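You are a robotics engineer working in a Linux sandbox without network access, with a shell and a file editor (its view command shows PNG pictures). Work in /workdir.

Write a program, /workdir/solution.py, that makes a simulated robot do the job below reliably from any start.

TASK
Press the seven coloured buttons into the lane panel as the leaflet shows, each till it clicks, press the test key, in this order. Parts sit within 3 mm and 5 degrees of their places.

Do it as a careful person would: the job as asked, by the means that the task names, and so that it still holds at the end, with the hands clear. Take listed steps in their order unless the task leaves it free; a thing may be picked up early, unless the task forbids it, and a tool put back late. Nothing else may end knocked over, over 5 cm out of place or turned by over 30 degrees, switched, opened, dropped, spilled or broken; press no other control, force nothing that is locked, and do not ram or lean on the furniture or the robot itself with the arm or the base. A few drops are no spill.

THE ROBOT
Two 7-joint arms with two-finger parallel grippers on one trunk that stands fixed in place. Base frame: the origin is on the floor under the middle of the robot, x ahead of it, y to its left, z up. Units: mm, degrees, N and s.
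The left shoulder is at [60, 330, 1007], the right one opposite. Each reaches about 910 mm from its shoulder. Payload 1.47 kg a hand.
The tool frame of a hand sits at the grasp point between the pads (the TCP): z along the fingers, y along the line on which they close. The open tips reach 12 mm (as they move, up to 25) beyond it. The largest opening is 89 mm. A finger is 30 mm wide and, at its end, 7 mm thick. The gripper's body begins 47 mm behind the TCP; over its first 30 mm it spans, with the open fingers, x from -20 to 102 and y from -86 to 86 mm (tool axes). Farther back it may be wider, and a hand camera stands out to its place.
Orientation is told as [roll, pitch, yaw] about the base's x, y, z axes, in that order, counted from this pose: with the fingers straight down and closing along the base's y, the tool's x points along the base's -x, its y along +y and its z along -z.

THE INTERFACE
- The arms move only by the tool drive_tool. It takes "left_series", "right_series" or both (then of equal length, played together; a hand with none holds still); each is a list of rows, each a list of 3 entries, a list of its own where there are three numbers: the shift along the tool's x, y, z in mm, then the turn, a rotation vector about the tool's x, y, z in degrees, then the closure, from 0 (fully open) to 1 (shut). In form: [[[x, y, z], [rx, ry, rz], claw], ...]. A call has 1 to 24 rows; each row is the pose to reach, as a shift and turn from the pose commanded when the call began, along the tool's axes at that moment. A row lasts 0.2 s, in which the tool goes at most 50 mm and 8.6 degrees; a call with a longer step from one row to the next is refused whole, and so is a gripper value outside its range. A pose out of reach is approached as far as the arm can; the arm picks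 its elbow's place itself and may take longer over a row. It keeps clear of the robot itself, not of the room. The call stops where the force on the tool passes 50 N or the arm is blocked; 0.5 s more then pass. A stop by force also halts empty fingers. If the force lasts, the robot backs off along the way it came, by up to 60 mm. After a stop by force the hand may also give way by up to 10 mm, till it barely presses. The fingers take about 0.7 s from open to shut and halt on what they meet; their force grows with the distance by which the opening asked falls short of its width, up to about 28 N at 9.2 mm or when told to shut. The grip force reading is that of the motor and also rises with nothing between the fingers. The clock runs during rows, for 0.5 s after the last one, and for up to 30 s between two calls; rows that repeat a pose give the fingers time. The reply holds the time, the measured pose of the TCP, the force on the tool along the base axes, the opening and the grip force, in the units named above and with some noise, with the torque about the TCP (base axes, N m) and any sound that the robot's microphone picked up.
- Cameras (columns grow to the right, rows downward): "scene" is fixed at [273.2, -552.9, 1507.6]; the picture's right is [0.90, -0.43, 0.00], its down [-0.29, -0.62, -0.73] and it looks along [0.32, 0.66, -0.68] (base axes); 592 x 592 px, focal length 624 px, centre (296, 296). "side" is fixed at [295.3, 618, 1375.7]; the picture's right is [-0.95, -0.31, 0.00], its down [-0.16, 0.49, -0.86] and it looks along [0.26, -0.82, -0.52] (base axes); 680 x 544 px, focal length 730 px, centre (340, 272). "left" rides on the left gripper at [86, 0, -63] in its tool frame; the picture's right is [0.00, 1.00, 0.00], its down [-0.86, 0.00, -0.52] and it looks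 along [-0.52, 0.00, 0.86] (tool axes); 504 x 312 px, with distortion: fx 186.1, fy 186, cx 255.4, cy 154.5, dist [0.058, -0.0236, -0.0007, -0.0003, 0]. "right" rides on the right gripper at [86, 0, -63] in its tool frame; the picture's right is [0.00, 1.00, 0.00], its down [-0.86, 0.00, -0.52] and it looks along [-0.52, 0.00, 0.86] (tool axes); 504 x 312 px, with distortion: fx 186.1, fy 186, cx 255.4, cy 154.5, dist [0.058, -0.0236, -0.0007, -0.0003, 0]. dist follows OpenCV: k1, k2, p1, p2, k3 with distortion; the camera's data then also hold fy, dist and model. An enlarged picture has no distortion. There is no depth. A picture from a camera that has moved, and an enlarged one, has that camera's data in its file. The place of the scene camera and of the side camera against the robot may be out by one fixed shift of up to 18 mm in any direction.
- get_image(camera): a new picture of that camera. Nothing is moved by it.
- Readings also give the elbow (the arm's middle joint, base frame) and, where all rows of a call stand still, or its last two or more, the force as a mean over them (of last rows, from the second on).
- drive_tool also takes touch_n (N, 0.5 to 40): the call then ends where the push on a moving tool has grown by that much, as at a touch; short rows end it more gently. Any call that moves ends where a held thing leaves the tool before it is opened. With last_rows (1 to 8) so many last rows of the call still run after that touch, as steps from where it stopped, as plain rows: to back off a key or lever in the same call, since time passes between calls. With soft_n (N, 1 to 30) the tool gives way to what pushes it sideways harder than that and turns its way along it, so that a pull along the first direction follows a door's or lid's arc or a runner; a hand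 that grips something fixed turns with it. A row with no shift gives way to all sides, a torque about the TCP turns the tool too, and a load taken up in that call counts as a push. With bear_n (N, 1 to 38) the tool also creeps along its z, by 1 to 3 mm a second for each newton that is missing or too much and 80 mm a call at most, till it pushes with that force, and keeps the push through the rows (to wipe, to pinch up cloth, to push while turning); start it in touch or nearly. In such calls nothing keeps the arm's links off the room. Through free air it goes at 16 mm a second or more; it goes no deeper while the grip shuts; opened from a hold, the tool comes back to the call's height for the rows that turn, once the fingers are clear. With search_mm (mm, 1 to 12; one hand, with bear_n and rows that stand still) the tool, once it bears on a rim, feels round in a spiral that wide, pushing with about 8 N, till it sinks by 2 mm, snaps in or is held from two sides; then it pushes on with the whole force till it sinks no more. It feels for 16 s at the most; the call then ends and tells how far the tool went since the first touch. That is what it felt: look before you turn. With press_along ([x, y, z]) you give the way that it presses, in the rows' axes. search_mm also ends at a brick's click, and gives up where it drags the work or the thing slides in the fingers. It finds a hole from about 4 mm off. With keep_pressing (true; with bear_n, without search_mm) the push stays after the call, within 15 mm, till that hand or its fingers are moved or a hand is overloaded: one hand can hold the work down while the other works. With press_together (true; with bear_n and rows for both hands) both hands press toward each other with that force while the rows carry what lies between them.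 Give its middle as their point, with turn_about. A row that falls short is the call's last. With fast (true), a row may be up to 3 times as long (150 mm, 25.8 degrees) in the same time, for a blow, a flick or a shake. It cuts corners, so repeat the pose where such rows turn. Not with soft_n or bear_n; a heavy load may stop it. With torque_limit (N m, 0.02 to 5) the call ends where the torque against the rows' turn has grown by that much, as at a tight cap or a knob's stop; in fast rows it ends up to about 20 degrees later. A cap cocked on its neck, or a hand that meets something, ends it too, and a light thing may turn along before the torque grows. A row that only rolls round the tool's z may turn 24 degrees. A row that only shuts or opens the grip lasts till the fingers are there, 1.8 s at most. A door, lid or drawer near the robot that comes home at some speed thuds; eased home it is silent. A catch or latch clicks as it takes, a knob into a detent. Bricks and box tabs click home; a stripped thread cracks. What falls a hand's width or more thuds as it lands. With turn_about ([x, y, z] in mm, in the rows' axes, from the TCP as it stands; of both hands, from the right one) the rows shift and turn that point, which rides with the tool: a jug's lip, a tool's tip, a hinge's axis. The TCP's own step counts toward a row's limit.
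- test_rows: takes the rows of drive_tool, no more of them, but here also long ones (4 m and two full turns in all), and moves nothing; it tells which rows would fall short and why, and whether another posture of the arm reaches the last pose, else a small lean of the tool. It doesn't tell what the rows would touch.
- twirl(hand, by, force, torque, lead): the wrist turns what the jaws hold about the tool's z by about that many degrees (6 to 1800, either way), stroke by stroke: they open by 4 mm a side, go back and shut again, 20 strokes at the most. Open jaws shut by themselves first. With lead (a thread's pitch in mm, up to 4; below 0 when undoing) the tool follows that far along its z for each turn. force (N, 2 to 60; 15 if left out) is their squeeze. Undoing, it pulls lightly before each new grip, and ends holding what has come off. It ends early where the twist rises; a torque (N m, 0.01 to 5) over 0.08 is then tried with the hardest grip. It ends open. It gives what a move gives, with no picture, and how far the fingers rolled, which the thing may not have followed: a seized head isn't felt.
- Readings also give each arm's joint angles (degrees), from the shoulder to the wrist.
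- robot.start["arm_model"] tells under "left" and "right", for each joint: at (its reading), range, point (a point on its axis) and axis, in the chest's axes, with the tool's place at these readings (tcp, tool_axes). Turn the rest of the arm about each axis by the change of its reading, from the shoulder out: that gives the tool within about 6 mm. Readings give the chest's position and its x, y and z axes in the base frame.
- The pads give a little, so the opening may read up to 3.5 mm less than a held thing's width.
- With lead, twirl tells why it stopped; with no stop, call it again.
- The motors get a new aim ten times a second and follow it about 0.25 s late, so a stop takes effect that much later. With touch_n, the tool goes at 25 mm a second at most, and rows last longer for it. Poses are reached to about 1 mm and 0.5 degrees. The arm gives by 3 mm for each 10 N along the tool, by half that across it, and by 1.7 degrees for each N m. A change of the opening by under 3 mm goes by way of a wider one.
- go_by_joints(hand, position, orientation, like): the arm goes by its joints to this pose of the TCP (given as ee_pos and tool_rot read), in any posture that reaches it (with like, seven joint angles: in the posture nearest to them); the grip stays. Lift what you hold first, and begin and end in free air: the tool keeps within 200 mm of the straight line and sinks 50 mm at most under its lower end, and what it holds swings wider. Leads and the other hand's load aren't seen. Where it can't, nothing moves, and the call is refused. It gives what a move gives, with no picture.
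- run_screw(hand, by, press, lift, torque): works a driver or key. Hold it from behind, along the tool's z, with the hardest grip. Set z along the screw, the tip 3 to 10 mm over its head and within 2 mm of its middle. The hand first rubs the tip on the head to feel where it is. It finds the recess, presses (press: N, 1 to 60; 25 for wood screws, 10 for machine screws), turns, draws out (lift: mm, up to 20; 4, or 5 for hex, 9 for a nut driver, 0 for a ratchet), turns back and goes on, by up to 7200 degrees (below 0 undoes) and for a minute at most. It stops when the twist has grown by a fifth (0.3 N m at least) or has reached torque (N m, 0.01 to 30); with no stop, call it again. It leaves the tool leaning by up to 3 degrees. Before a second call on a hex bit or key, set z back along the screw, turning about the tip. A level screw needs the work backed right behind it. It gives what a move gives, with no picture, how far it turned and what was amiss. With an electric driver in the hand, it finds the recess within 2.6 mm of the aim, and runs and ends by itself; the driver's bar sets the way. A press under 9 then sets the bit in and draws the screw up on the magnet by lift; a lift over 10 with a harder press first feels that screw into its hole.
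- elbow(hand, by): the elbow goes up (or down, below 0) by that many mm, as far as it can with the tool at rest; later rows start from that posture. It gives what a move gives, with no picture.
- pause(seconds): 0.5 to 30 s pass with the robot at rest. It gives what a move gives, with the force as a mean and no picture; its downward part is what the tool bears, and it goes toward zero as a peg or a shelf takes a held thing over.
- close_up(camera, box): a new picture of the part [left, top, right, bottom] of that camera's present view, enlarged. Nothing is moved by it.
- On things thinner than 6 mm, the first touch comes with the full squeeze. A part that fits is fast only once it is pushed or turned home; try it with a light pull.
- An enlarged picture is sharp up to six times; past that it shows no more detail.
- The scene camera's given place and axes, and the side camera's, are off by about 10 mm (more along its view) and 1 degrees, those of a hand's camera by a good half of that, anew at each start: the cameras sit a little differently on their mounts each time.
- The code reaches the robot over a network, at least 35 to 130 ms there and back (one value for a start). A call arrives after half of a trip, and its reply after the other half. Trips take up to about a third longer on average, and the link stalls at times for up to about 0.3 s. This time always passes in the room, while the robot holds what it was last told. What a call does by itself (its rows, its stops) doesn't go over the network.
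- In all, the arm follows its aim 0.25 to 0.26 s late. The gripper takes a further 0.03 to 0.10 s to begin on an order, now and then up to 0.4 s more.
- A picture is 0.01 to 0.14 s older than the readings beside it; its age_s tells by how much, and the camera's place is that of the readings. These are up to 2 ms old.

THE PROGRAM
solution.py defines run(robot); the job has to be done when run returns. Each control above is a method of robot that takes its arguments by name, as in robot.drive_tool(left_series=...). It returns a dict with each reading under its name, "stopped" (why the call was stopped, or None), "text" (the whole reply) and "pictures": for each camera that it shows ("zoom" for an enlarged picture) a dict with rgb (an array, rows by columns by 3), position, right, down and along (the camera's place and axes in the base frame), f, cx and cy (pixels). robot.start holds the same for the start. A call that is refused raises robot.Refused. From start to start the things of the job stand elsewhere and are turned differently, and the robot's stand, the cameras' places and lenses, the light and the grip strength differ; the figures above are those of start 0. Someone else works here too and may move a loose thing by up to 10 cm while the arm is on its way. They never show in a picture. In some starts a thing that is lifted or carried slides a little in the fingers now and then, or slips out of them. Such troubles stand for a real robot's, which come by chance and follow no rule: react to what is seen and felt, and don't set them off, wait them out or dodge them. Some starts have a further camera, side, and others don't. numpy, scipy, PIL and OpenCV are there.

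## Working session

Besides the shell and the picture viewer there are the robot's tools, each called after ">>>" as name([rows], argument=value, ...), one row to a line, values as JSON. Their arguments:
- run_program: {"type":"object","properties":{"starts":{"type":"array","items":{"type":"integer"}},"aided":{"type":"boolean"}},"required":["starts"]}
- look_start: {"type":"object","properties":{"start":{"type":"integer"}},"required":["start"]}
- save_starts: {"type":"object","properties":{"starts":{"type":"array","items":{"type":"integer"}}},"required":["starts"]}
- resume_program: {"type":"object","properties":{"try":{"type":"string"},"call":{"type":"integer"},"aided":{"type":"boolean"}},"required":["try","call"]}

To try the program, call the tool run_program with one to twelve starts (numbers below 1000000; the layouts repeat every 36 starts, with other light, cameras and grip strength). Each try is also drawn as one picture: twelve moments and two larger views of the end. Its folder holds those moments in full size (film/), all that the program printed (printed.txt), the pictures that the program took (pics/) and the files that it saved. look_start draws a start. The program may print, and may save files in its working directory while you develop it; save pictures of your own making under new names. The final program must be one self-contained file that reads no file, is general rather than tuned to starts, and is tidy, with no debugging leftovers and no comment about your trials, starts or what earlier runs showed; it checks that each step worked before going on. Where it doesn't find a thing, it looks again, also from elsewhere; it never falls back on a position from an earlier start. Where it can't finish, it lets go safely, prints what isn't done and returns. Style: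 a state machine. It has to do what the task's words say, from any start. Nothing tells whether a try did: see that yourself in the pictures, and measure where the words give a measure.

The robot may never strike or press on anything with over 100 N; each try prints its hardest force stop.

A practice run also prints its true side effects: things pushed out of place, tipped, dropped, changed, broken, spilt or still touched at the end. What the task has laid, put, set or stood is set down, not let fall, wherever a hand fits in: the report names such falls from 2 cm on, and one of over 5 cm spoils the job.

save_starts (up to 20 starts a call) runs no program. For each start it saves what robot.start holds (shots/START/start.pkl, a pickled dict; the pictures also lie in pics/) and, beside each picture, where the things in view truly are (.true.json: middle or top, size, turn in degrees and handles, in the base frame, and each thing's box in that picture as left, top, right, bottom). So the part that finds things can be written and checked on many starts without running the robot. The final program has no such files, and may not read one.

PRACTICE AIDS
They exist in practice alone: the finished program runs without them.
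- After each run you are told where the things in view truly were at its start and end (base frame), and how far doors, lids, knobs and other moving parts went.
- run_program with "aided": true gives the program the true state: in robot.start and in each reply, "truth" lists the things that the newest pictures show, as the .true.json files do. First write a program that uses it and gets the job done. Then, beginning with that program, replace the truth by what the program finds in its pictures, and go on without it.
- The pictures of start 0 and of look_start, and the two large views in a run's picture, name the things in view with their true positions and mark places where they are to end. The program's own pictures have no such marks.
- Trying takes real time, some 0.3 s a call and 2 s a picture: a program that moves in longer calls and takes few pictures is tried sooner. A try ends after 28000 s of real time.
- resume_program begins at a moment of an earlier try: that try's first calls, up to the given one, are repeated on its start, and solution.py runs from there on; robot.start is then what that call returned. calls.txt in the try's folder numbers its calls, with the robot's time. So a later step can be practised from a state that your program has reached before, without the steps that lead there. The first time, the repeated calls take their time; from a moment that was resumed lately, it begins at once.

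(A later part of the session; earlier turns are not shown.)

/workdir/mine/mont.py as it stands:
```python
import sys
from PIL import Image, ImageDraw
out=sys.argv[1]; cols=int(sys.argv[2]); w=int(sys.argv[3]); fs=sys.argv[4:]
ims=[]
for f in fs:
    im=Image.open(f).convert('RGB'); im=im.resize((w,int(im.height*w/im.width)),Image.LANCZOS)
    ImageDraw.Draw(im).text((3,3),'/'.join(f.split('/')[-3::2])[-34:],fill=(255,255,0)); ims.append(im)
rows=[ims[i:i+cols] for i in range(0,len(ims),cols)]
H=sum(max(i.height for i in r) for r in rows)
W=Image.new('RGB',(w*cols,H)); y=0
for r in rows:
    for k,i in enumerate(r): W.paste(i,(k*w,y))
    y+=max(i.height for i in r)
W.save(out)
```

View /workdir/mine/m.png

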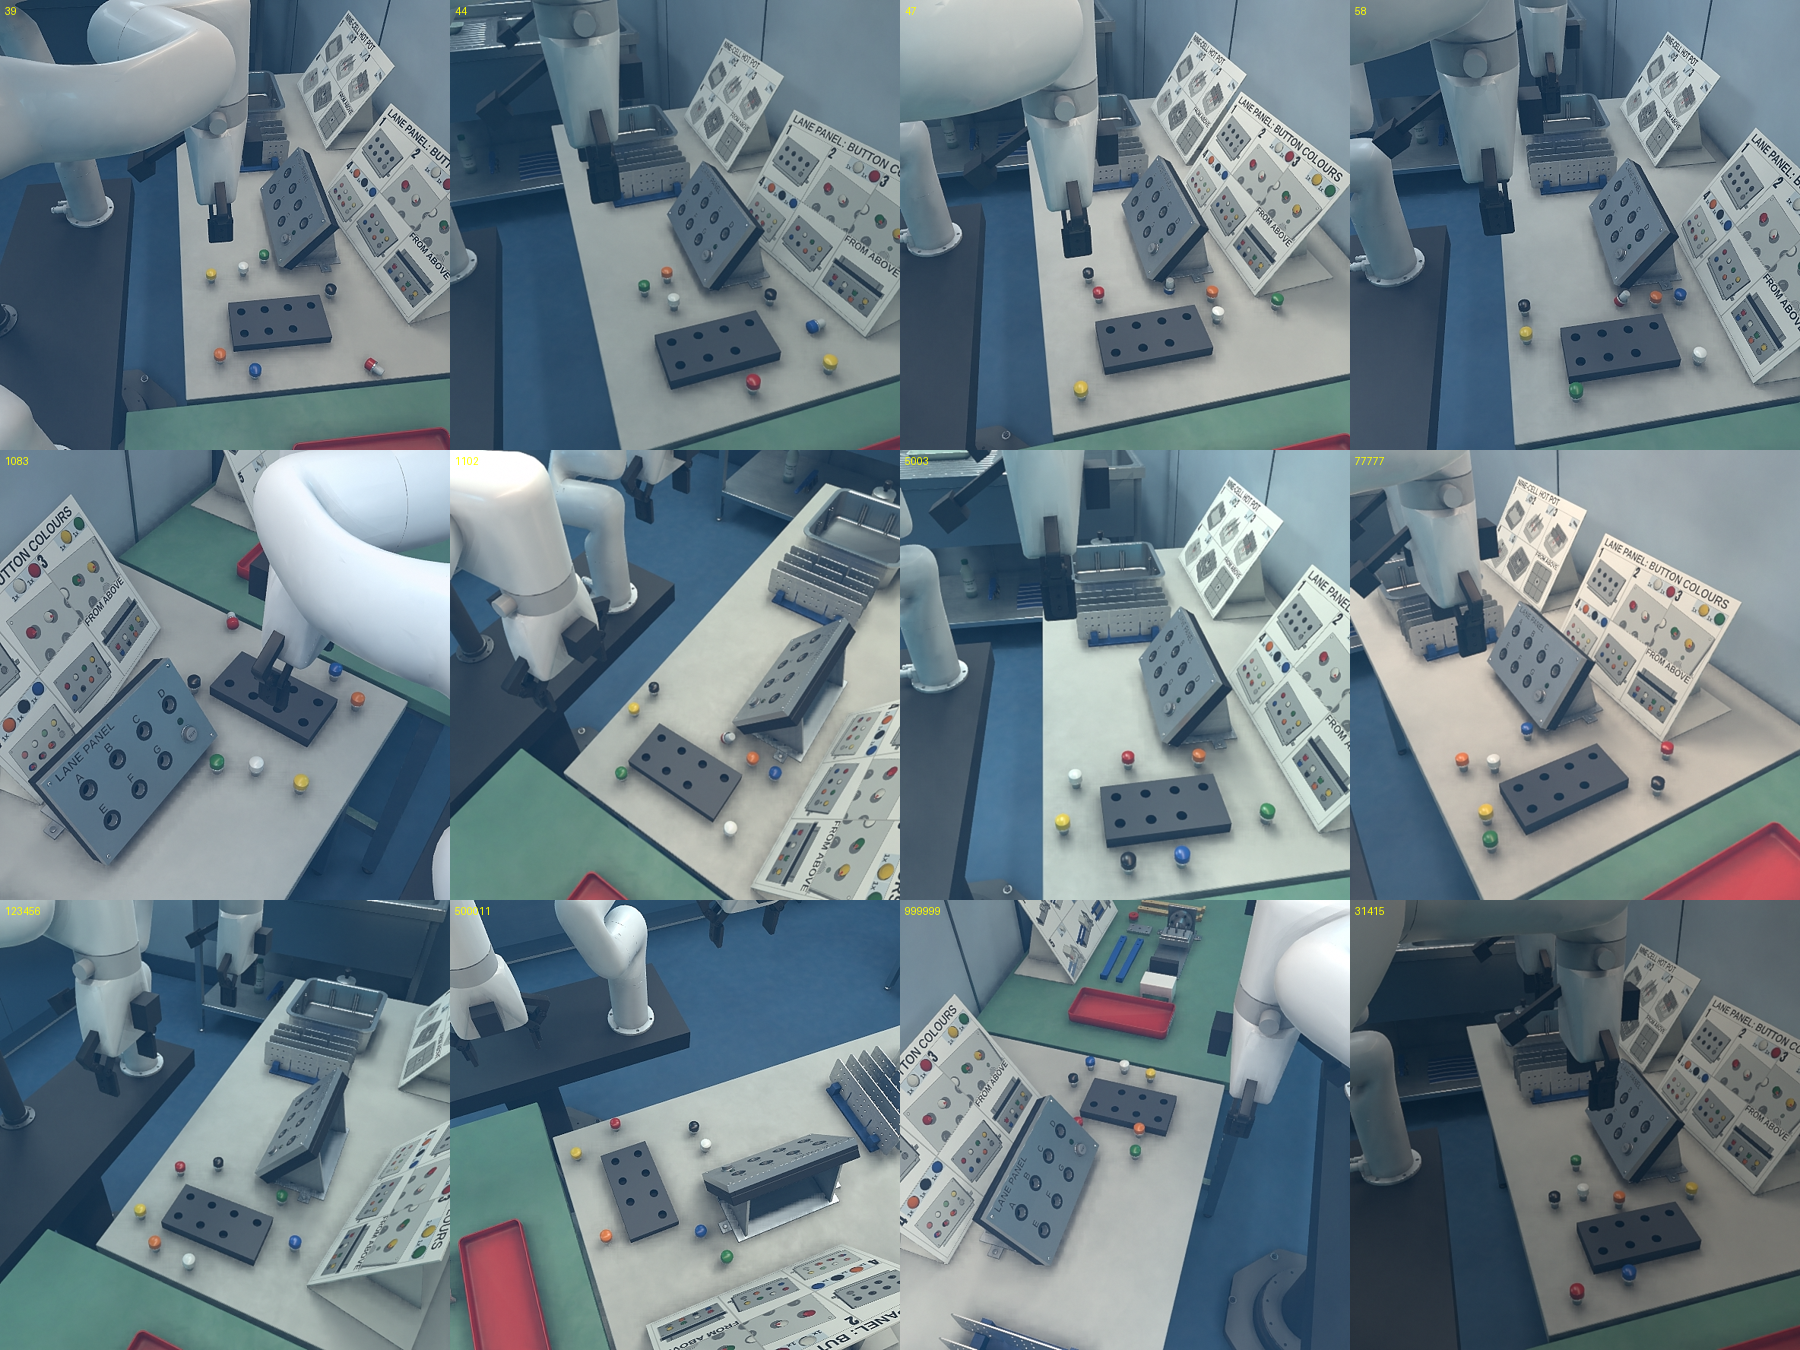

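```bash
cd /workdir; cat > mine/p0_head.py <<'EOF'
import itertools
import math

import cv2
import numpy as np
from scipy.optimize import least_squares, minimize
from scipy.spatial.transform import Rotation

LEAFLET = ("red", "white", "green", "yellow", "blue", "black", "orange")
HOLES = np.array([(x, y, 0.0) for y in (30, -30) for x in (-90, -30, 30, 90)][:7])
KEY = np.array([90.0, -30.0, 9.0])
PANEL_HEIGHT = 93.3
TIP = 25.0
FULL_GAP = 89.0
WORK_GAP = 40.0
LENS = np.array([86.0, 0.0, -63.0])
UP = np.array([0.0, 0.0, 1.0])
DOWN = np.diag([-1.0, 1.0, -1.0])


def unit(v):
    return np.asarray(v, float) / np.linalg.norm(v)


def turn(vector):
    return Rotation.from_rotvec(vector, degrees=True).as_matrix()


def turn_vector(matrix):
    return Rotation.from_matrix(matrix).as_rotvec(degrees=True)


def frame(axes=np.eye(3), origin=(0, 0, 0)):
    pose = np.eye(4)
    pose[:3, :3], pose[:3, 3] = axes, origin
    return pose


def shift(*offset):
    return frame(origin=offset)


def apply(pose, points):
    return np.asarray(points) @ pose[:3, :3].T + pose[:3, 3]


def angle(a, b):
    return math.degrees(math.acos(np.clip(unit(a) @ unit(b), -1, 1)))


def swing(a, b):
    """The rotation vector of the shortest turn from direction a to direction b."""
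    normal = np.cross(a, b)
    return angle(a, b) * (unit(normal) if np.linalg.norm(normal) > 1e-9 else np.array([1.0, 0, 0]))


def attitude(lean_x, lean_y, roll):
    """Tool axes: fingers down, rolled about themselves, then leant about the base's x and y."""
    return turn([lean_x, lean_y, 0]) @ DOWN @ turn([0, 0, roll])

EOF
cat > mine/p1_motion.py <<'EOF'

class Hand:
    """One arm, with its latest readings."""

    def __init__(self, robot, side):
        self.robot, self.side = robot, side
        self.way = 1 if side == "right" else -1
        self.shoulder = np.add(robot.start["chest position"], robot.start["arm_model"][side]["point"][0])
        self.asked_gap = FULL_GAP
        self.mount = None
        self.read(robot.start)

    def read(self, reply):
        axes = Rotation.from_euler("xyz", reply[self.side + "_tool_rot"], degrees=True).as_matrix()
        self.pose = frame(axes @ DOWN, reply[self.side + "_ee_pos"])
        self.gap = reply[self.side + "_finger_gap"]
        self.force = np.array(reply[self.side + "_force"])
        self.stopped = reply["stopped"]
        self.heard = str(reply.get("heard", ""))

    def coordinates(self, pose):
        """Position, lean and roll of a pose, the roll counted within the wrist's range."""
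        lean = swing(-UP, pose[:3, 2])
        rolled = (turn(lean) @ DOWN).T @ pose[:3, :3]
        roll = math.degrees(math.atan2(rolled[1, 0], rolled[0, 0]))
        return np.r_[pose[:3, 3], lean[:2], self.way * ((self.way * roll + 30) % 360 - 30)]

    def slack(self, pose):
        """How far the arm is from being stretched at a pose; below 0 it is out of reach."""
        to_wrist = pose[:3, 3] - 247 * pose[:3, 2] - self.shoulder
        along = to_wrist @ pose[:3, 2]
        across = np.linalg.norm(to_wrist - along * pose[:3, 2])
        return 635 - math.hypot(along, across - 76)

    def suits(self, pose):
        place = self.coordinates(pose)
        return self.slack(pose) > 0 and -5 <= self.way * place[5] <= 310 - np.linalg.norm(place[3:5])

    def between(self, poses, step, turn_step):
        """Poses along the way from the first of the poses through the others."""
        way = []
        for a, b in itertools.pairwise(map(self.coordinates, poses)):
            turning = np.linalg.norm((b - a)[3:5]) + abs(b[5] - a[5])
            count = max(1, math.ceil(np.linalg.norm((b - a)[:3]) / step), math.ceil(turning / turn_step))
            way += [frame(attitude(*c[3:]), c[:3]) for c in np.linspace(a, b, count + 1)[1:]]
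        return way

    def rows(self, poses):
        steps = [np.linalg.inv(self.pose) @ pose for pose in poses]
        closure = 1 - self.asked_gap / FULL_GAP
        return {self.side + "_series": [[s[:3, 3].tolist(), turn_vector(s[:3, :3]).tolist(), closure] for s in steps]}

    def can_go(self, *poses):
        way = self.between([self.pose, *poses], 1000, 70)
        return "fall short" not in self.robot.test_rows(**self.rows(way[:24]))["text"]

    def go(self, *poses, step=40, **options):
        """Drive through the poses; tells whether nothing stopped the arm."""
        way = self.between([self.pose, *poses], step, 8)
        for first in range(0, len(way), 20):
            self.read(self.robot.drive_tool(**self.rows(way[first:first + 20]), **options))
            if self.stopped:
                return False
        return True

    def set_gap(self, gap):
        self.asked_gap = gap
        self.go(self.pose)

    def rest(self):
        self.read(self.robot.pause(seconds=0.5))


def hand_points(gap):
    """Points on the hand's surface (tool frame), with the distance that each should keep."""
    half = gap / 2
    parts = [((-37, 37), (-50, 50), (-160, -85), 18, 6), ((-26, 26), (-51, 51), (-85, -45), 13, 5),
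             ((-56, -30), (-18, 18), (-120, -76), 13, 6), ((72, 110), (-18, 18), (-102, -58), 13, 6),
             ((35, 72), (-6, 6), (-125, -88), 13, 6), ((-42, 42), (-42, 42), (-230, -160), 28, 8),
             ((-75, 75), (-75, 75), (-300, -235), 38, 8)]
    for side in (1, -1):
        parts += [((-15, 15), (side * half, side * (half + 7)), (-17, TIP), 7, 0),
                  ((-8, 8), (side * (half + 7), side * (half + 13)), (-25, 17), 8, 0),
                  ((-14, 14), (side * half, side * (half + 20)), (-45, -17), 10, 1),
                  ((-7, 7), (side * (half + 20), side * (half + 50)), (-70, -32), 14, 2)]
    clouds = []
    for *spans, spacing, margin in parts:
        ticks = [np.linspace(a, b, math.ceil(abs(b - a) / spacing) + 1) for a, b in spans]
        grid = np.array(list(itertools.product(*ticks)))
        skin = grid[((grid == grid.min(0)) | (grid == grid.max(0))).any(1)]
        clouds.append(np.c_[skin, np.full(len(skin), margin)])
    return np.vstack(clouds)


def button_points(pose):
    """Points on a button's surface, in the same form."""
    ring = np.array([(math.cos(a), math.sin(a), 0) for a in np.arange(8) * math.pi / 4])
    points = np.vstack([ring * radius + UP * height for radius, height in ((8, -18), (12, 0), (12, 15))])
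    return np.c_[apply(pose, points), np.zeros(len(points))]


class World:
    """The table and what stands on it, as rounded boxes: (pose, half sizes, rounding)."""

    def __init__(self, panel):
        self.panel = panel
        self.table = panel[2, 3] - PANEL_HEIGHT
        right = unit(panel[:3, 0] * [1, 1, 0])
        self.site = frame(np.c_[np.cross(UP, right), -right, UP], [*panel[:2, 3], self.table])
        self.solids = {"face": (panel @ shift(0, 7, -6), (134, 82, 6), 0),
                       "case": (panel @ shift(0, 7, -22), (130, 78, 12), 0),
                       "stand": (self.site @ shift(38, 0, 40), (40, 118, 40), 0),
                       "foot": (self.site @ shift(20, 0, 2), (62, 125, 2), 0),
                       "lugs": (self.site @ shift(35, 0, 3), (12, 148, 3), 0),
                       "key": (panel @ shift(*KEY) @ shift(0, 0, -5), (12, 12, 5), 0)}
        self.buttons = {}

    def room(self, poses, points, skip=()):
        """The least distance that points riding on any of the poses have to spare."""
        cloud = np.vstack([apply(pose, points[:, :3]) for pose in poses])
        margin = np.tile(points[:, 3], len(poses))
        least = np.inf if "table" in skip else (cloud[:, 2] - self.table - margin).min()
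        buttons = {colour: (pose, (5, 5, 11), 8) for colour, pose in self.buttons.items()}
        for name, (pose, half, rounding) in {**self.solids, **buttons}.items():
            if name not in skip:
                out = np.abs((cloud - pose[:3, 3]) @ pose[:3, :3]) - half
                distance = np.linalg.norm(np.maximum(out, 0), axis=1) + np.minimum(out.max(1), 0)
                least = min(least, (distance - rounding - margin).min())
        return least

    def route(self, hand, start, goal, points, skip=()):
        """Poses that lead clear of everything from start to goal, as low as may be, or None."""
        def raised(pose, height):
            return shift(0, 0, max(0, self.table + height - pose[2, 3])) @ pose

        def before_panel(pose, height):
            place = apply(np.linalg.inv(self.site), pose[:3, 3])
            return frame(pose[:3, :3], apply(self.site, [min(place[0], -130), place[1], max(place[2], height)]))

        needed = min(12, self.room([start, goal], points, skip) - 1)
        options = [[], [before_panel(start, 0)], [before_panel(goal, 0)], [before_panel(start, 130)]]
        for height in (160, 230, 300):
            options += [[raised(start, height)], [raised(start, height), raised(goal, height)],
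                        [raised(start, height), before_panel(start, height), before_panel(goal, height)]]
        for vias in options:
            way = hand.between([start, *vias, goal], 15, 8)
            if min(map(hand.slack, way)) > -10 and self.room(way, points, skip) >= needed:
                return [*vias, goal]
        return None


def viewpoint(axes, target, distance, ray=16):
    """The tool pose whose camera sees the target, `ray` degrees off the fingers' direction."""
    direction = np.array([-math.sin(math.radians(ray)), 0, math.cos(math.radians(ray))])
    return frame(axes, target - axes @ (LENS + distance * direction))

EOF
cat > mine/collect.py <<'EOF'

import pickle, time
LOG=open('log.txt','w')
def log(*a): print(*a,file=LOG,flush=True)
def run(robot):
    np.set_printoptions(precision=1,suppress=True,linewidth=200)
    TR={}; DATA=[]
    def upd(r):
        seen=[]
        for t in r.get('truth',[]):
            o=TR.get(t['name']); TR[t['name']]=t; seen.append(t['name'])
            if o and ('lane' in t['name'] or 'holder' in t['name']) and t['name']!=held[0] and np.linalg.norm(np.subtract(o['centre'],t['centre']))>2: log('  MOVED',t['name'],o['centre'],t['centre'],t['tilt'],'hand',cur[0].pose[:3,3] if cur[0] else None)
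        return seen
    held=[None]; cur=[None]
    upd(robot.start)
    def pic(h,tag,box=None):
        r=robot.close_up(camera=h.side,box=[int(v) for v in box]) if box is not None else robot.get_image(camera=h.side)
        seen=upd(r); p=list(r['pictures'].values())[0]
        DATA.append(dict(tag=tag,side=h.side,pic=p,pose=h.pose.copy(),gap=h.gap,truth=dict(TR),seen=seen))
    def pix(h,P):
        c=robot.start['pictures'][h.side]; q=apply(np.linalg.inv(h.pose),P)-LENS
        z=q@[-.517,0,.856]; return np.array([c['cx']+c['f']*q[1]/z,c['cy']+c['f']*(q@[-.856,0,-.517])/z]),c['f']/z
    def around(h,tag,P,half):
        u,s=pix(h,P); w=half*s
        pic(h,tag,[max(0,u[0]-w*1.6),max(0,u[1]-w),min(504,u[0]+w*1.6),min(312,u[1]+w)])
    key=np.array(TR['test key']['centre'])
    s,c=np.sin(np.radians(55)),np.cos(np.radians(55))
    A=np.c_[[0,-1,0],[c,0,s],[-s,0,c]]
    panel=frame(A,key+A@[-90,30,-4]); W=World(panel)
    hands={k:Hand(robot,k) for k in ('left','right')}
    def park(h): return frame(attitude(0,-15,h.way*30),[330,-h.way*470,1120])
    def sync():
        for col in LEAFLET:
            t=TR.get(col+' lane button')
            if t and held[0]!=t['name']: W.buttons[col]=frame(turn([0,-55,0]) if t['tilt']==55 else np.eye(3),t['centre'])
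        if 'button holder' in TR:
            t=TR['button holder']; W.solids['holder']=(frame(turn([0,0,t['yaw']]),t['centre']),(52,100,12),0)
        if 'leaflet' in TR:
            t=TR['leaflet']; W.solids['leaflet']=(frame(turn([0,0,t['yaw']+90])@turn([0,-65,0]),t['centre']),(150,215,3),0)
    def travel(h,goal,pts,skip=()):
        rt=W.route(h,h.pose,goal,pts,skip)
        if rt is None: log('  NO ROUTE',h.coordinates(h.pose),h.coordinates(goal)); return False
        if not h.can_go(*rt): log('  CANNOT',h.coordinates(h.pose),h.coordinates(goal),len(rt),h.slack(goal)); return False
        ok=h.go(*rt)
        if not ok: log('  STOP',h.stopped)
        return ok
    def use(h):
        if cur[0] is not h and cur[0] is not None: travel(cur[0],park(cur[0]),hand_points(40))
        cur[0]=h
    try:
        for h in hands.values():
            h.asked_gap=0; h.go(park(h)); pic(h,'search')
        main=hands['right' if key[1]<90 else 'left']; h=main; use(h); P0=hand_points(0); P40=hand_points(40)
        sync()
        for lx,ly,roll in [(0,-22,10),(-h.way*-15,-42,95),(0,-60,180)]:
            T=viewpoint(attitude(lx,ly,h.way*roll),panel[:3,3],230)
            log('cal',h.coordinates(T),W.room([T],P0),h.slack(T))
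            if travel(h,T,P0): around(h,'cal',panel[:3,3],125 if roll==95 else 85)
        for x,y in [(-90,10),(-25,-170),(-25,-320)]:
            best=None
            for roll in (90,):
                T=viewpoint(attitude(0,0,h.way*roll)@turn([0,16,0]),apply(W.site,[x,y,0]),340)
                log('survey',h.coordinates(T),W.room([T],P0),h.slack(T))
                if travel(h,T,P0): pic(h,'survey',[100,0,410,192]); pic(h,'wide')
        log({k:(v['centre'],v.get('yaw'),v.get('tilt'),v.get('size'),v.get('foot_top_z')) for k,v in TR.items() if k=='leaflet'},key)
        for i,col in enumerate(LEAFLET):
            sync(); name=col+' lane button'; t=TR[name]; B=frame(origin=t['centre'])
            hole=panel@shift(*HOLES[i]); opts=[]
            for h in hands.values():
                ins=[hole@shift(0,0,30)@frame(DOWN@turn([0,0,r])) for r in range(0,360,15)]
                ins=[T for T in ins if h.suits(T)]
                if not ins: continue
                for yaw in range(0,360,15):
                    T=B@shift(0,0,29)@frame(DOWN@turn([0,0,yaw]))
                    if h.suits(T) and h.suits(shift(0,0,60)@T):
                        rm=W.room([T,T@shift(0,0,-30),T@shift(0,0,-60)],P40,skip=(col,))
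                        if rm>2 or (t['tilt']>10 and W.room([T@shift(0,0,-45)],P40,skip=(col,))>2): opts.append((abs(h.way*h.coordinates(T)[5]-160)/30-min(rm,15)+8*(h is not cur[0]),h,T,ins))
            if not opts: log(col,'no plan',t['centre']); continue
            _,h,T,ins=min(opts,key=lambda o:o[0]); use(h); h.asked_gap=40
            V=viewpoint(T[:3,:3],B[:3,3],175,0)
            if not travel(h,V,P40): continue
            around(h,'top '+col,B[:3,3],50)
            if not travel(h,T@shift(0,0,-45),P40): continue
            around(h,'pre '+col,B[:3,3],45)
            if TR[name]['tilt']>10: continue
            if np.linalg.norm(np.subtract(TR[name]['centre'],t['centre']))>2: log(col,'moved; skipped'); continue
            if not h.go(T,step=15,touch_n=4): log('  touch on descent',h.stopped)
            held[0]=name
            h.set_gap(0); G=np.linalg.inv(h.pose)@B; g0=h.gap
            ok=h.go(shift(0,0,60)@h.pose,step=20)
            pts=np.vstack([hand_points(24),button_points(G)])
            ins=[I for I in ins if W.room([I@shift(0,0,-5)],hand_points(40),skip=(col,))>2]
            I=min(ins,key=lambda I:abs(h.coordinates(I)[5]-h.coordinates(T)[5])*.3+abs(h.way*h.coordinates(I)[5]-170))
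            seat=frame(I[:3,:3]@G[:3,:3],hole[:3,3]+hole[:3,2])@np.linalg.inv(G)
            if not ok: log('  lift stop',h.stopped,h.heard)
            ok=ok and travel(h,seat@shift(0,0,-50),pts,skip=(col,))
            pic(h,'held '+col,[205,135,305,215])
            rel=apply(np.linalg.inv(h.pose),TR[name]['centre'])
            log(col,h.side,'gap',g0,h.gap,'G',G[:3,3],'true',rel,TR[name]['tilt'],'roll',h.coordinates(T)[5].round(),h.coordinates(I)[5].round(),h.heard)
            if not ok or h.gap<10:
                held[0]=None; h.set_gap(40); pic(h,'lost '+col); log('  lost',TR[name]); continue
            h.go(seat@shift(0,0,-24))
            r=h.go(seat@shift(0,0,8),step=4,touch_n=16)
            d=(np.linalg.inv(seat)@h.pose)[:3,3]; log('   push',d,h.heard,h.force,(h.stopped or '')[:60])
            if d[2]<-10:
                h.go(h.pose@shift(0,0,-2))
                r=robot.drive_tool(**h.rows([h.pose]*2),bear_n=15,search_mm=6); h.read(r)
                log('   search',(np.linalg.inv(seat)@h.pose)[:3,3],h.heard,h.stopped,[l for l in r['text'].split('\n') if not l.startswith(('left_','right_','chest'))])
            h.set_gap(40); h.go(h.pose@shift(0,0,-45))
            around(h,'seated '+col,hole[:3,3],45); held[0]=None
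            log('   end',apply(np.linalg.inv(hole),TR[name]['centre']),TR[name]['tilt'])
        sync(); h=cur[0]; h.asked_gap=0
        K=panel@shift(*KEY)@shift(0,0,24.5)@frame(DOWN@turn([0,0,270]))
        K=min([K@frame(turn([0,0,r])) for r in range(0,360,15)],key=lambda T:abs(h.way*h.coordinates(T)[5]-180))
        if travel(h,K@shift(0,0,-25),P40):
            around(h,'key0',apply(panel,KEY),45)
            h.go(K@shift(0,0,-4))
            for z in range(-1,8):
                h.go(K@shift(0,0,z)); h.rest() if 0 else None
                log('key',(np.linalg.inv(K)@h.pose)[:3,3],round(h.force@panel[:3,2],1),h.heard)
                if h.force@panel[:3,2]>10: break
            around(h,'key1',apply(panel,KEY),45)
            h.go(K@shift(0,0,-25)); log('back',h.heard)
            around(h,'key2',apply(panel,KEY),45)
    finally:
        pickle.dump(DATA,open('data.pkl','wb'))
EOF
cat mine/p0_head.py mine/p1_motion.py mine/collect.py > solution.py
```

```text
(no output)
```

>>> run_program(starts=[36], aided=true)

```text
start 36: the program ran to its end; ended at 196 s after 164 calls; force stops 0; side effects: none; picture: runs/010_start36/film.png
truly, at the start (base frame, mm): red lane button middle [467.0, -83.0, 758.0], turned 100.0 degrees; white lane button middle [708.0, -250.0, 758.0], turned -29.0 degrees; green lane button middle [579.0, -275.0, 758.0], turned -25.0 degrees; yellow lane button middle [510.0, -250.0, 758.0], turned 103.0 degrees; blue lane button middle [458.0, -233.0, 758.0], turned -155.0 degrees; black lane button middle [534.0, 56.0, 758.0], turned 5.0 degrees; orange lane button middle [565.0, -73.0, 758.0], turned 105.0 degrees; test key middle [642.0, 10.0, 811.0], slid to -0.0 (shut 0.0, open 3.0)
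truly, at the end (base frame, mm): red lane button middle [679.0, 190.0, 858.0], turned 96.0 degrees; white lane button middle [679.0, 130.0, 858.0], turned 44.0 degrees; green lane button middle [679.0, 70.0, 858.0], turned -38.0 degrees; yellow lane button middle [679.0, 10.0, 858.0], turned 59.0 degrees; blue lane button middle [645.0, 190.0, 809.0], turned -140.0 degrees; black lane button middle [645.0, 130.0, 809.0], turned -17.0 degrees; orange lane button middle [645.0, 70.0, 809.0], turned 72.0 degrees; test key middle [642.0, 10.0, 811.0], slid to -0.0 (shut 0.0, open 3.0); button holder middle [596.0, -170.0, 752.0], turned -90.0 degrees; leaflet middle [868.0, -76.0, 873.0], turned -93.0 degrees; divider plate middle [606.0, 370.0, 792.0], turned 0.0 degrees; divider plate middle [606.0, 406.0, 792.0], turned 0.0 degrees; plate holder middle [606.0, 425.0, 758.0], turned -90.0 degrees; divider plate middle [606.0, 478.0, 792.0], turned 0.0 degrees; divider plate middle [606.0, 442.0, 792.0], turned 0.0 degrees
truly, parts that move: test key slides from 0 (shut) to 3 (open) mm: -0 at the start, -0 to 3 on the way, -0 at the end
```

```bash
cd /workdir; d=$(ls -d runs/* | tail -1); cut -c1-250 $d/log.txt; tail -5 $d/printed.txt; python3 mine/mont.py mine/m.png 5 360 $(ls $d/pics/*.png | tail -n +5)
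```

```text
cal [623.9  96.1 988.2   0.  -22.   10. ] 92.11196727813669 41.60268215098802
cal [558.5  41.1 939.2  15.  -42.   95. ] 116.61940723211835 229.69100739109143
cal [514.3 100.  892.8   0.  -60.  180. ] 95.34084468889094 210.26104935459938
survey [572.5  44.7 995.7  16.    0.   90. ] 145.00349710381917 70.4420944115792
survey [ 637.5 -135.3  995.7   16.     0.    90. ] 126.55254639705791 74.30857266040391
survey [ 637.5 -285.3  995.7   16.     0.    90. ] 196.3219047282146 84.53999832177453
{'leaflet': ([868.0, -76.0, 873.0], -93.0, 0, [420.0, 193.0, 265.0], [740.0, 1006.0])} [642.  10. 811.]
red right gap 24.0 24.0 G [-1.6  2.3 29.6] true [-2.3 -0.4 29.8] 55 roll 165.0 165.0 
   push [0.1 1.9 1.5] snap [-1.1 -0.2  1.3] stopped in row 9 (right hand): the force on the tool changed
   end [ 0.  -0.3  0.6] 55
white right gap 23.8 23.8 G [ 0.4 -0.8 29.7] true [ 0.5 -0.2 28.8] 55 roll 225.0 165.0 
   push [  2.    0.4 -16.5]  [-3.5 -0.3  1.2] stopped in row 5 (right hand): the force on the tool changed
   search [-0.4 -1.2  1.3] snap stopped in row 2 (right hand): it sank and bears again, or is held from two sides; the commanded pose is now the measured one ['t: 72.5', "right joints allow a turn about the tool's z of: [170.0, -260.0]", 'the right t
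   end [ 0.  -0.3  0.6] 55
green right gap 24.2 24.2 G [-0.3  1.7 28.5] true [-0.6  0.4 28.5] 55 roll 165.0 165.0 
   push [  0.6  -4.2 -17. ]  [-1.7 -0.7  0.8] stopped in row 6 (right hand): the force on the tool changed
   search [0.  1.2 0.9] snap stopped in row 2 (right hand): it sank and bears again, or is held from two sides; the commanded pose is now the measured one ['t: 98.3', "right joints allow a turn about the tool's z of: [180.0, -270.0]", 'the right tool
   end [ 0.  -0.3  0.6] 55
yellow right gap 24.0 24.0 G [-2.5  1.7 30.2] true [-2.9  0.1 29.5] 55 roll 105.0 165.0 
   push [0.1 1.5 0.6] snap [-2.3 -2.6  1.8] stopped in row 9 (right hand): the force on the tool changed
   end [ 0.  -0.3  0.6] 55
blue right gap 23.8 23.8 G [-2.7  1.1 28.2] true [-2.9  0.1 27.4] 55 roll 165.0 165.0 
   push [0.2 0.6 1.1] snap [-3.7 -4.   0.5] stopped in row 9 (right hand): the force on the tool changed
   end [0.  0.1 0.4] 55
black right gap 24.0 24.0 G [ 1.   5.2 28.7] true [ 1.   0.4 28.3] 55 roll 150.0 165.0 
   push [  0.3  -0.5 -16.5]  [-2.8 -0.5 -0.2] stopped in row 5 (right hand): the force on the tool changed
   search [-0.4  5.   1.3] snap stopped in row 2 (right hand): it sank and bears again, or is held from two sides; the commanded pose is now the measured one ['t: 161.9', "right joints allow a turn about the tool's z of: [170.0, -270.0]", 'the right 
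   end [0.  0.1 0.4] 55
orange right gap 24.0 24.0 G [-0.5 -1.7 29. ] true [-0.6 -0.1 29.1] 55 roll 120.0 165.0 
   push [-0.2 -1.7  1.6] snap [-1.5  0.8  0.4] stopped in row 9 (right hand): the force on the tool changed
   end [0.  0.1 0.4] 55
key [ 0.2 -0.1 -0. ] 0.1 
key [ 0.6 -1.1  0. ] -0.2 
key [ 0.1 -0.2  0.5] 2.1 
key [0.  0.7 2.4] 2.1 click
key [0.2 0.8 3.4] 3.8 
key [0.3 0.6 3.5] 9.3 
key [0.3 0.6 3.6] 10.6 
back 
```

View /workdir/mine/m.png

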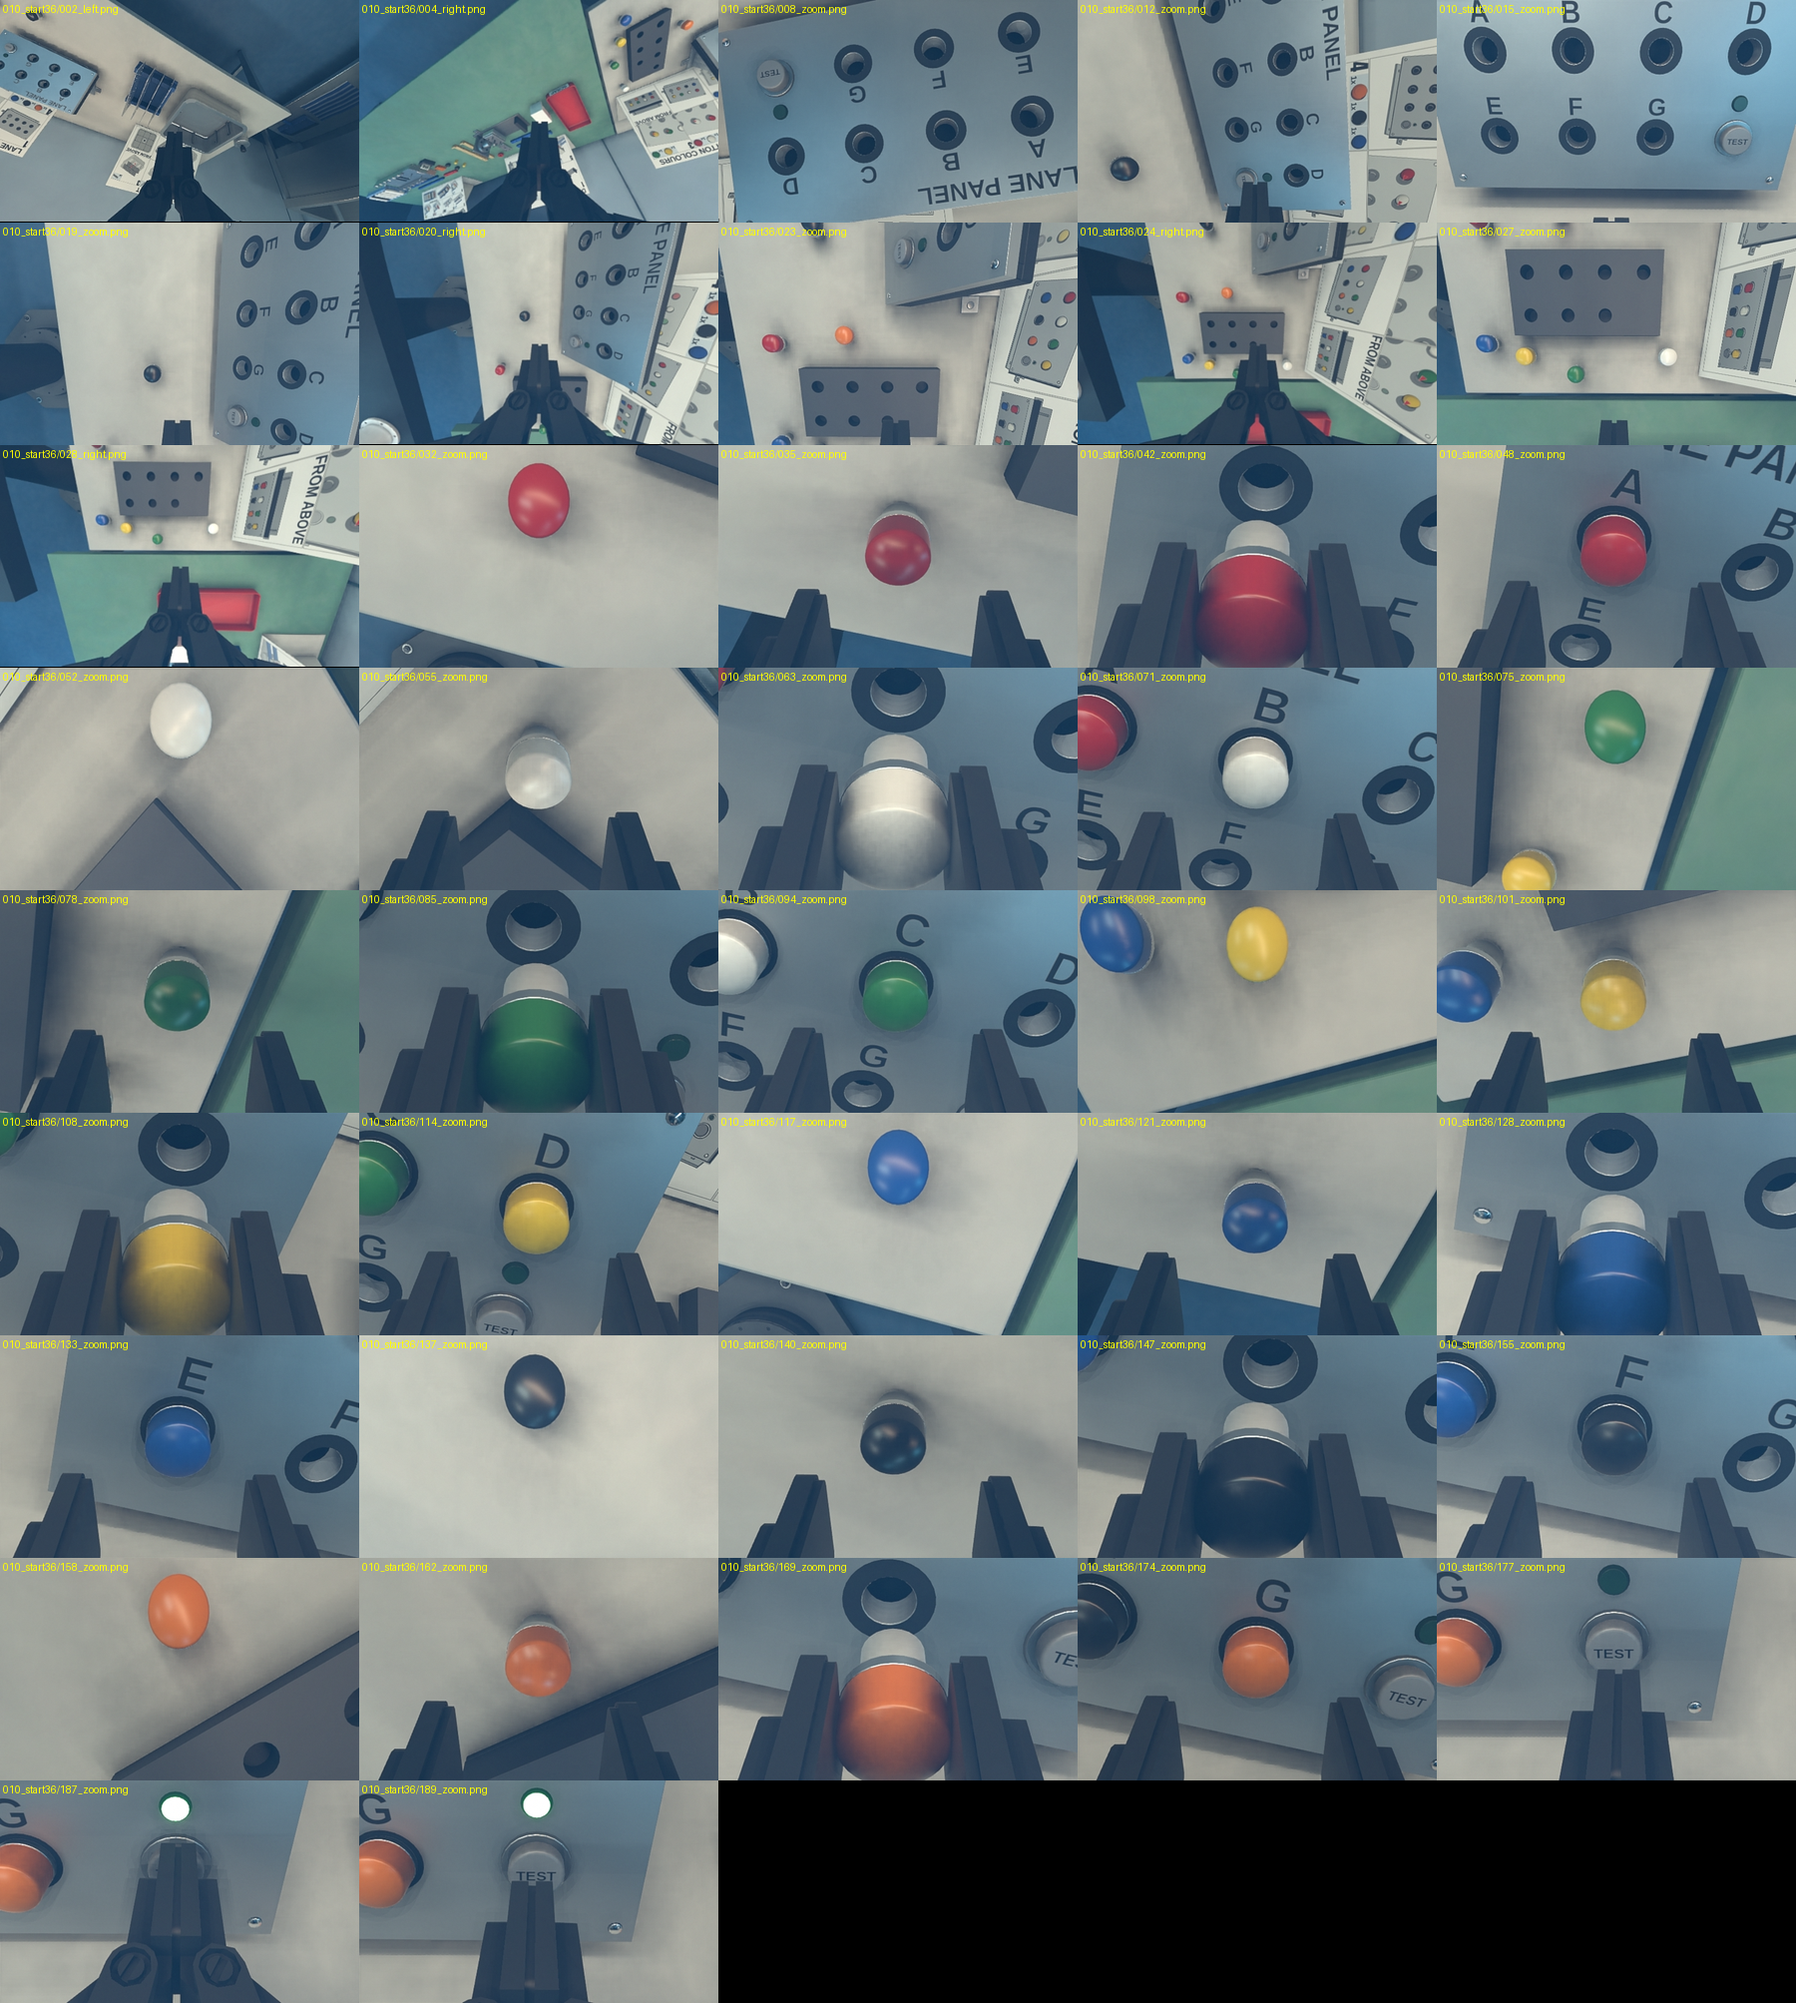

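```bash
cd /workdir; python3 - <<'EOF'
s=open('mine/p1_motion.py').read()
s=s.replace("""        self.read(robot.start)

""","""        self.read(robot.start)
        self.aim = self.pose

""")
s=s.replace("np.linalg.inv(self.pose) @ pose for pose in poses","np.linalg.inv(self.aim) @ pose for pose in poses")
s=s.replace("self.between([self.pose, *poses], 1000, 70)","self.between([self.aim, *poses], 1000, 70)")
s=s.replace("""        way = self.between([self.pose, *poses], step, 8)
        for first in range(0, len(way), 20):
            self.read(self.robot.drive_tool(**self.rows(way[first:first + 20]), **options))
            if self.stopped:
                return False
        return True
""","""        way = self.between([self.aim, *poses], step, 8)
        for first in range(0, len(way), 20):
            part = way[first:first + 20]
            self.read(self.robot.drive_tool(**self.rows(part + part[-1:] * 2), **options))
            self.aim = self.pose if self.stopped else part[-1]
            if self.stopped:
                return False
        return True
""")
s=s.replace("self.go(self.pose)","self.go(self.aim)")
open('mine/p1_motion.py','w').write(s)
s=open('mine/collect.py').read()
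s=s.replace("@turn([0,-65,0]),t['centre']),(150,215,3),0)",",t['centre'])@shift(-30,0,0)@frame(turn([0,-63,0])),(150,212,3),0)")
s=s.replace("h.asked_gap=0; h.go(park(h)); pic(h,'search')","h.asked_gap=0; h.go(frame(attitude(0,-15,0),h.aim[:3,3])); pic(h,'search')\n        for h in hands.values():\n            if h.side==('left' if key[1]<90 else 'right'): h.go(park(h))")
s=s.replace("G=np.linalg.inv(h.pose)@B;","G=np.linalg.inv(h.pose)@B; G[1,3]=0;")
s=s.replace("        if not ok: log('  STOP',h.stopped)\n","        if not ok: log('  STOP',h.stopped,h.heard)\n        e=np.linalg.inv(goal)@h.pose\n        if np.linalg.norm(e[:3,3])>1.8: log('  err',e[:3,3],turn_vector(e[:3,:3]))\n")
s=s.replace("h.go(shift(0,0,60)@h.pose,step=20)","h.go(shift(0,0,60)@h.aim,step=20)")
s=s.replace("h.go(h.pose@shift(0,0,-2))","h.go(h.aim@shift(0,0,-2))").replace("h.rows([h.pose]*2),bear_n=15,search_mm=6); h.read(r)","h.rows([h.aim]*2),bear_n=15,search_mm=6); h.read(r); h.aim=h.pose")
s=s.replace("h.go(h.pose@shift(0,0,-45))","h.go(h.aim@shift(0,0,-45))")
s=s.replace("h.heard,h.stopped,[l for l in r['text'].split('\\n') if not l.startswith(('left_','right_','chest'))])","h.heard,h.stopped)")
s=s.replace("            h.go(seat@shift(0,0,-24))\n","            h.go(seat@shift(0,0,-24)); e1=(np.linalg.inv(seat)@h.pose)[:3,3]\n").replace("log('   push',d,h.heard,h.force,(h.stopped or '')[:60])","log('   push',e1,d,h.heard,h.force)")
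s=s.replace("log('key',","log('key',",1).replace("for z in range(-1,8):","for z in (4.5,):").replace("            around(h,'key1',apply(panel,KEY),45)\n","")
s=s.replace("            log('cal',h.coordinates(T),W.room([T],P0),h.slack(T))\n","").replace("                log('survey',h.coordinates(T),W.room([T],P0),h.slack(T))\n","")
s=s.replace("h.gap,'G'","h.gap,robot.pause(seconds=.5)[h.side+'_grip_force'],'G'")
s=s.replace("rt=W.route(h,h.pose,","rt=W.route(h,h.aim,")
open('mine/collect.py','w').write(s)
EOF
cat mine/p0_head.py mine/p1_motion.py mine/collect.py > solution.py
```

```text
(no output)
```

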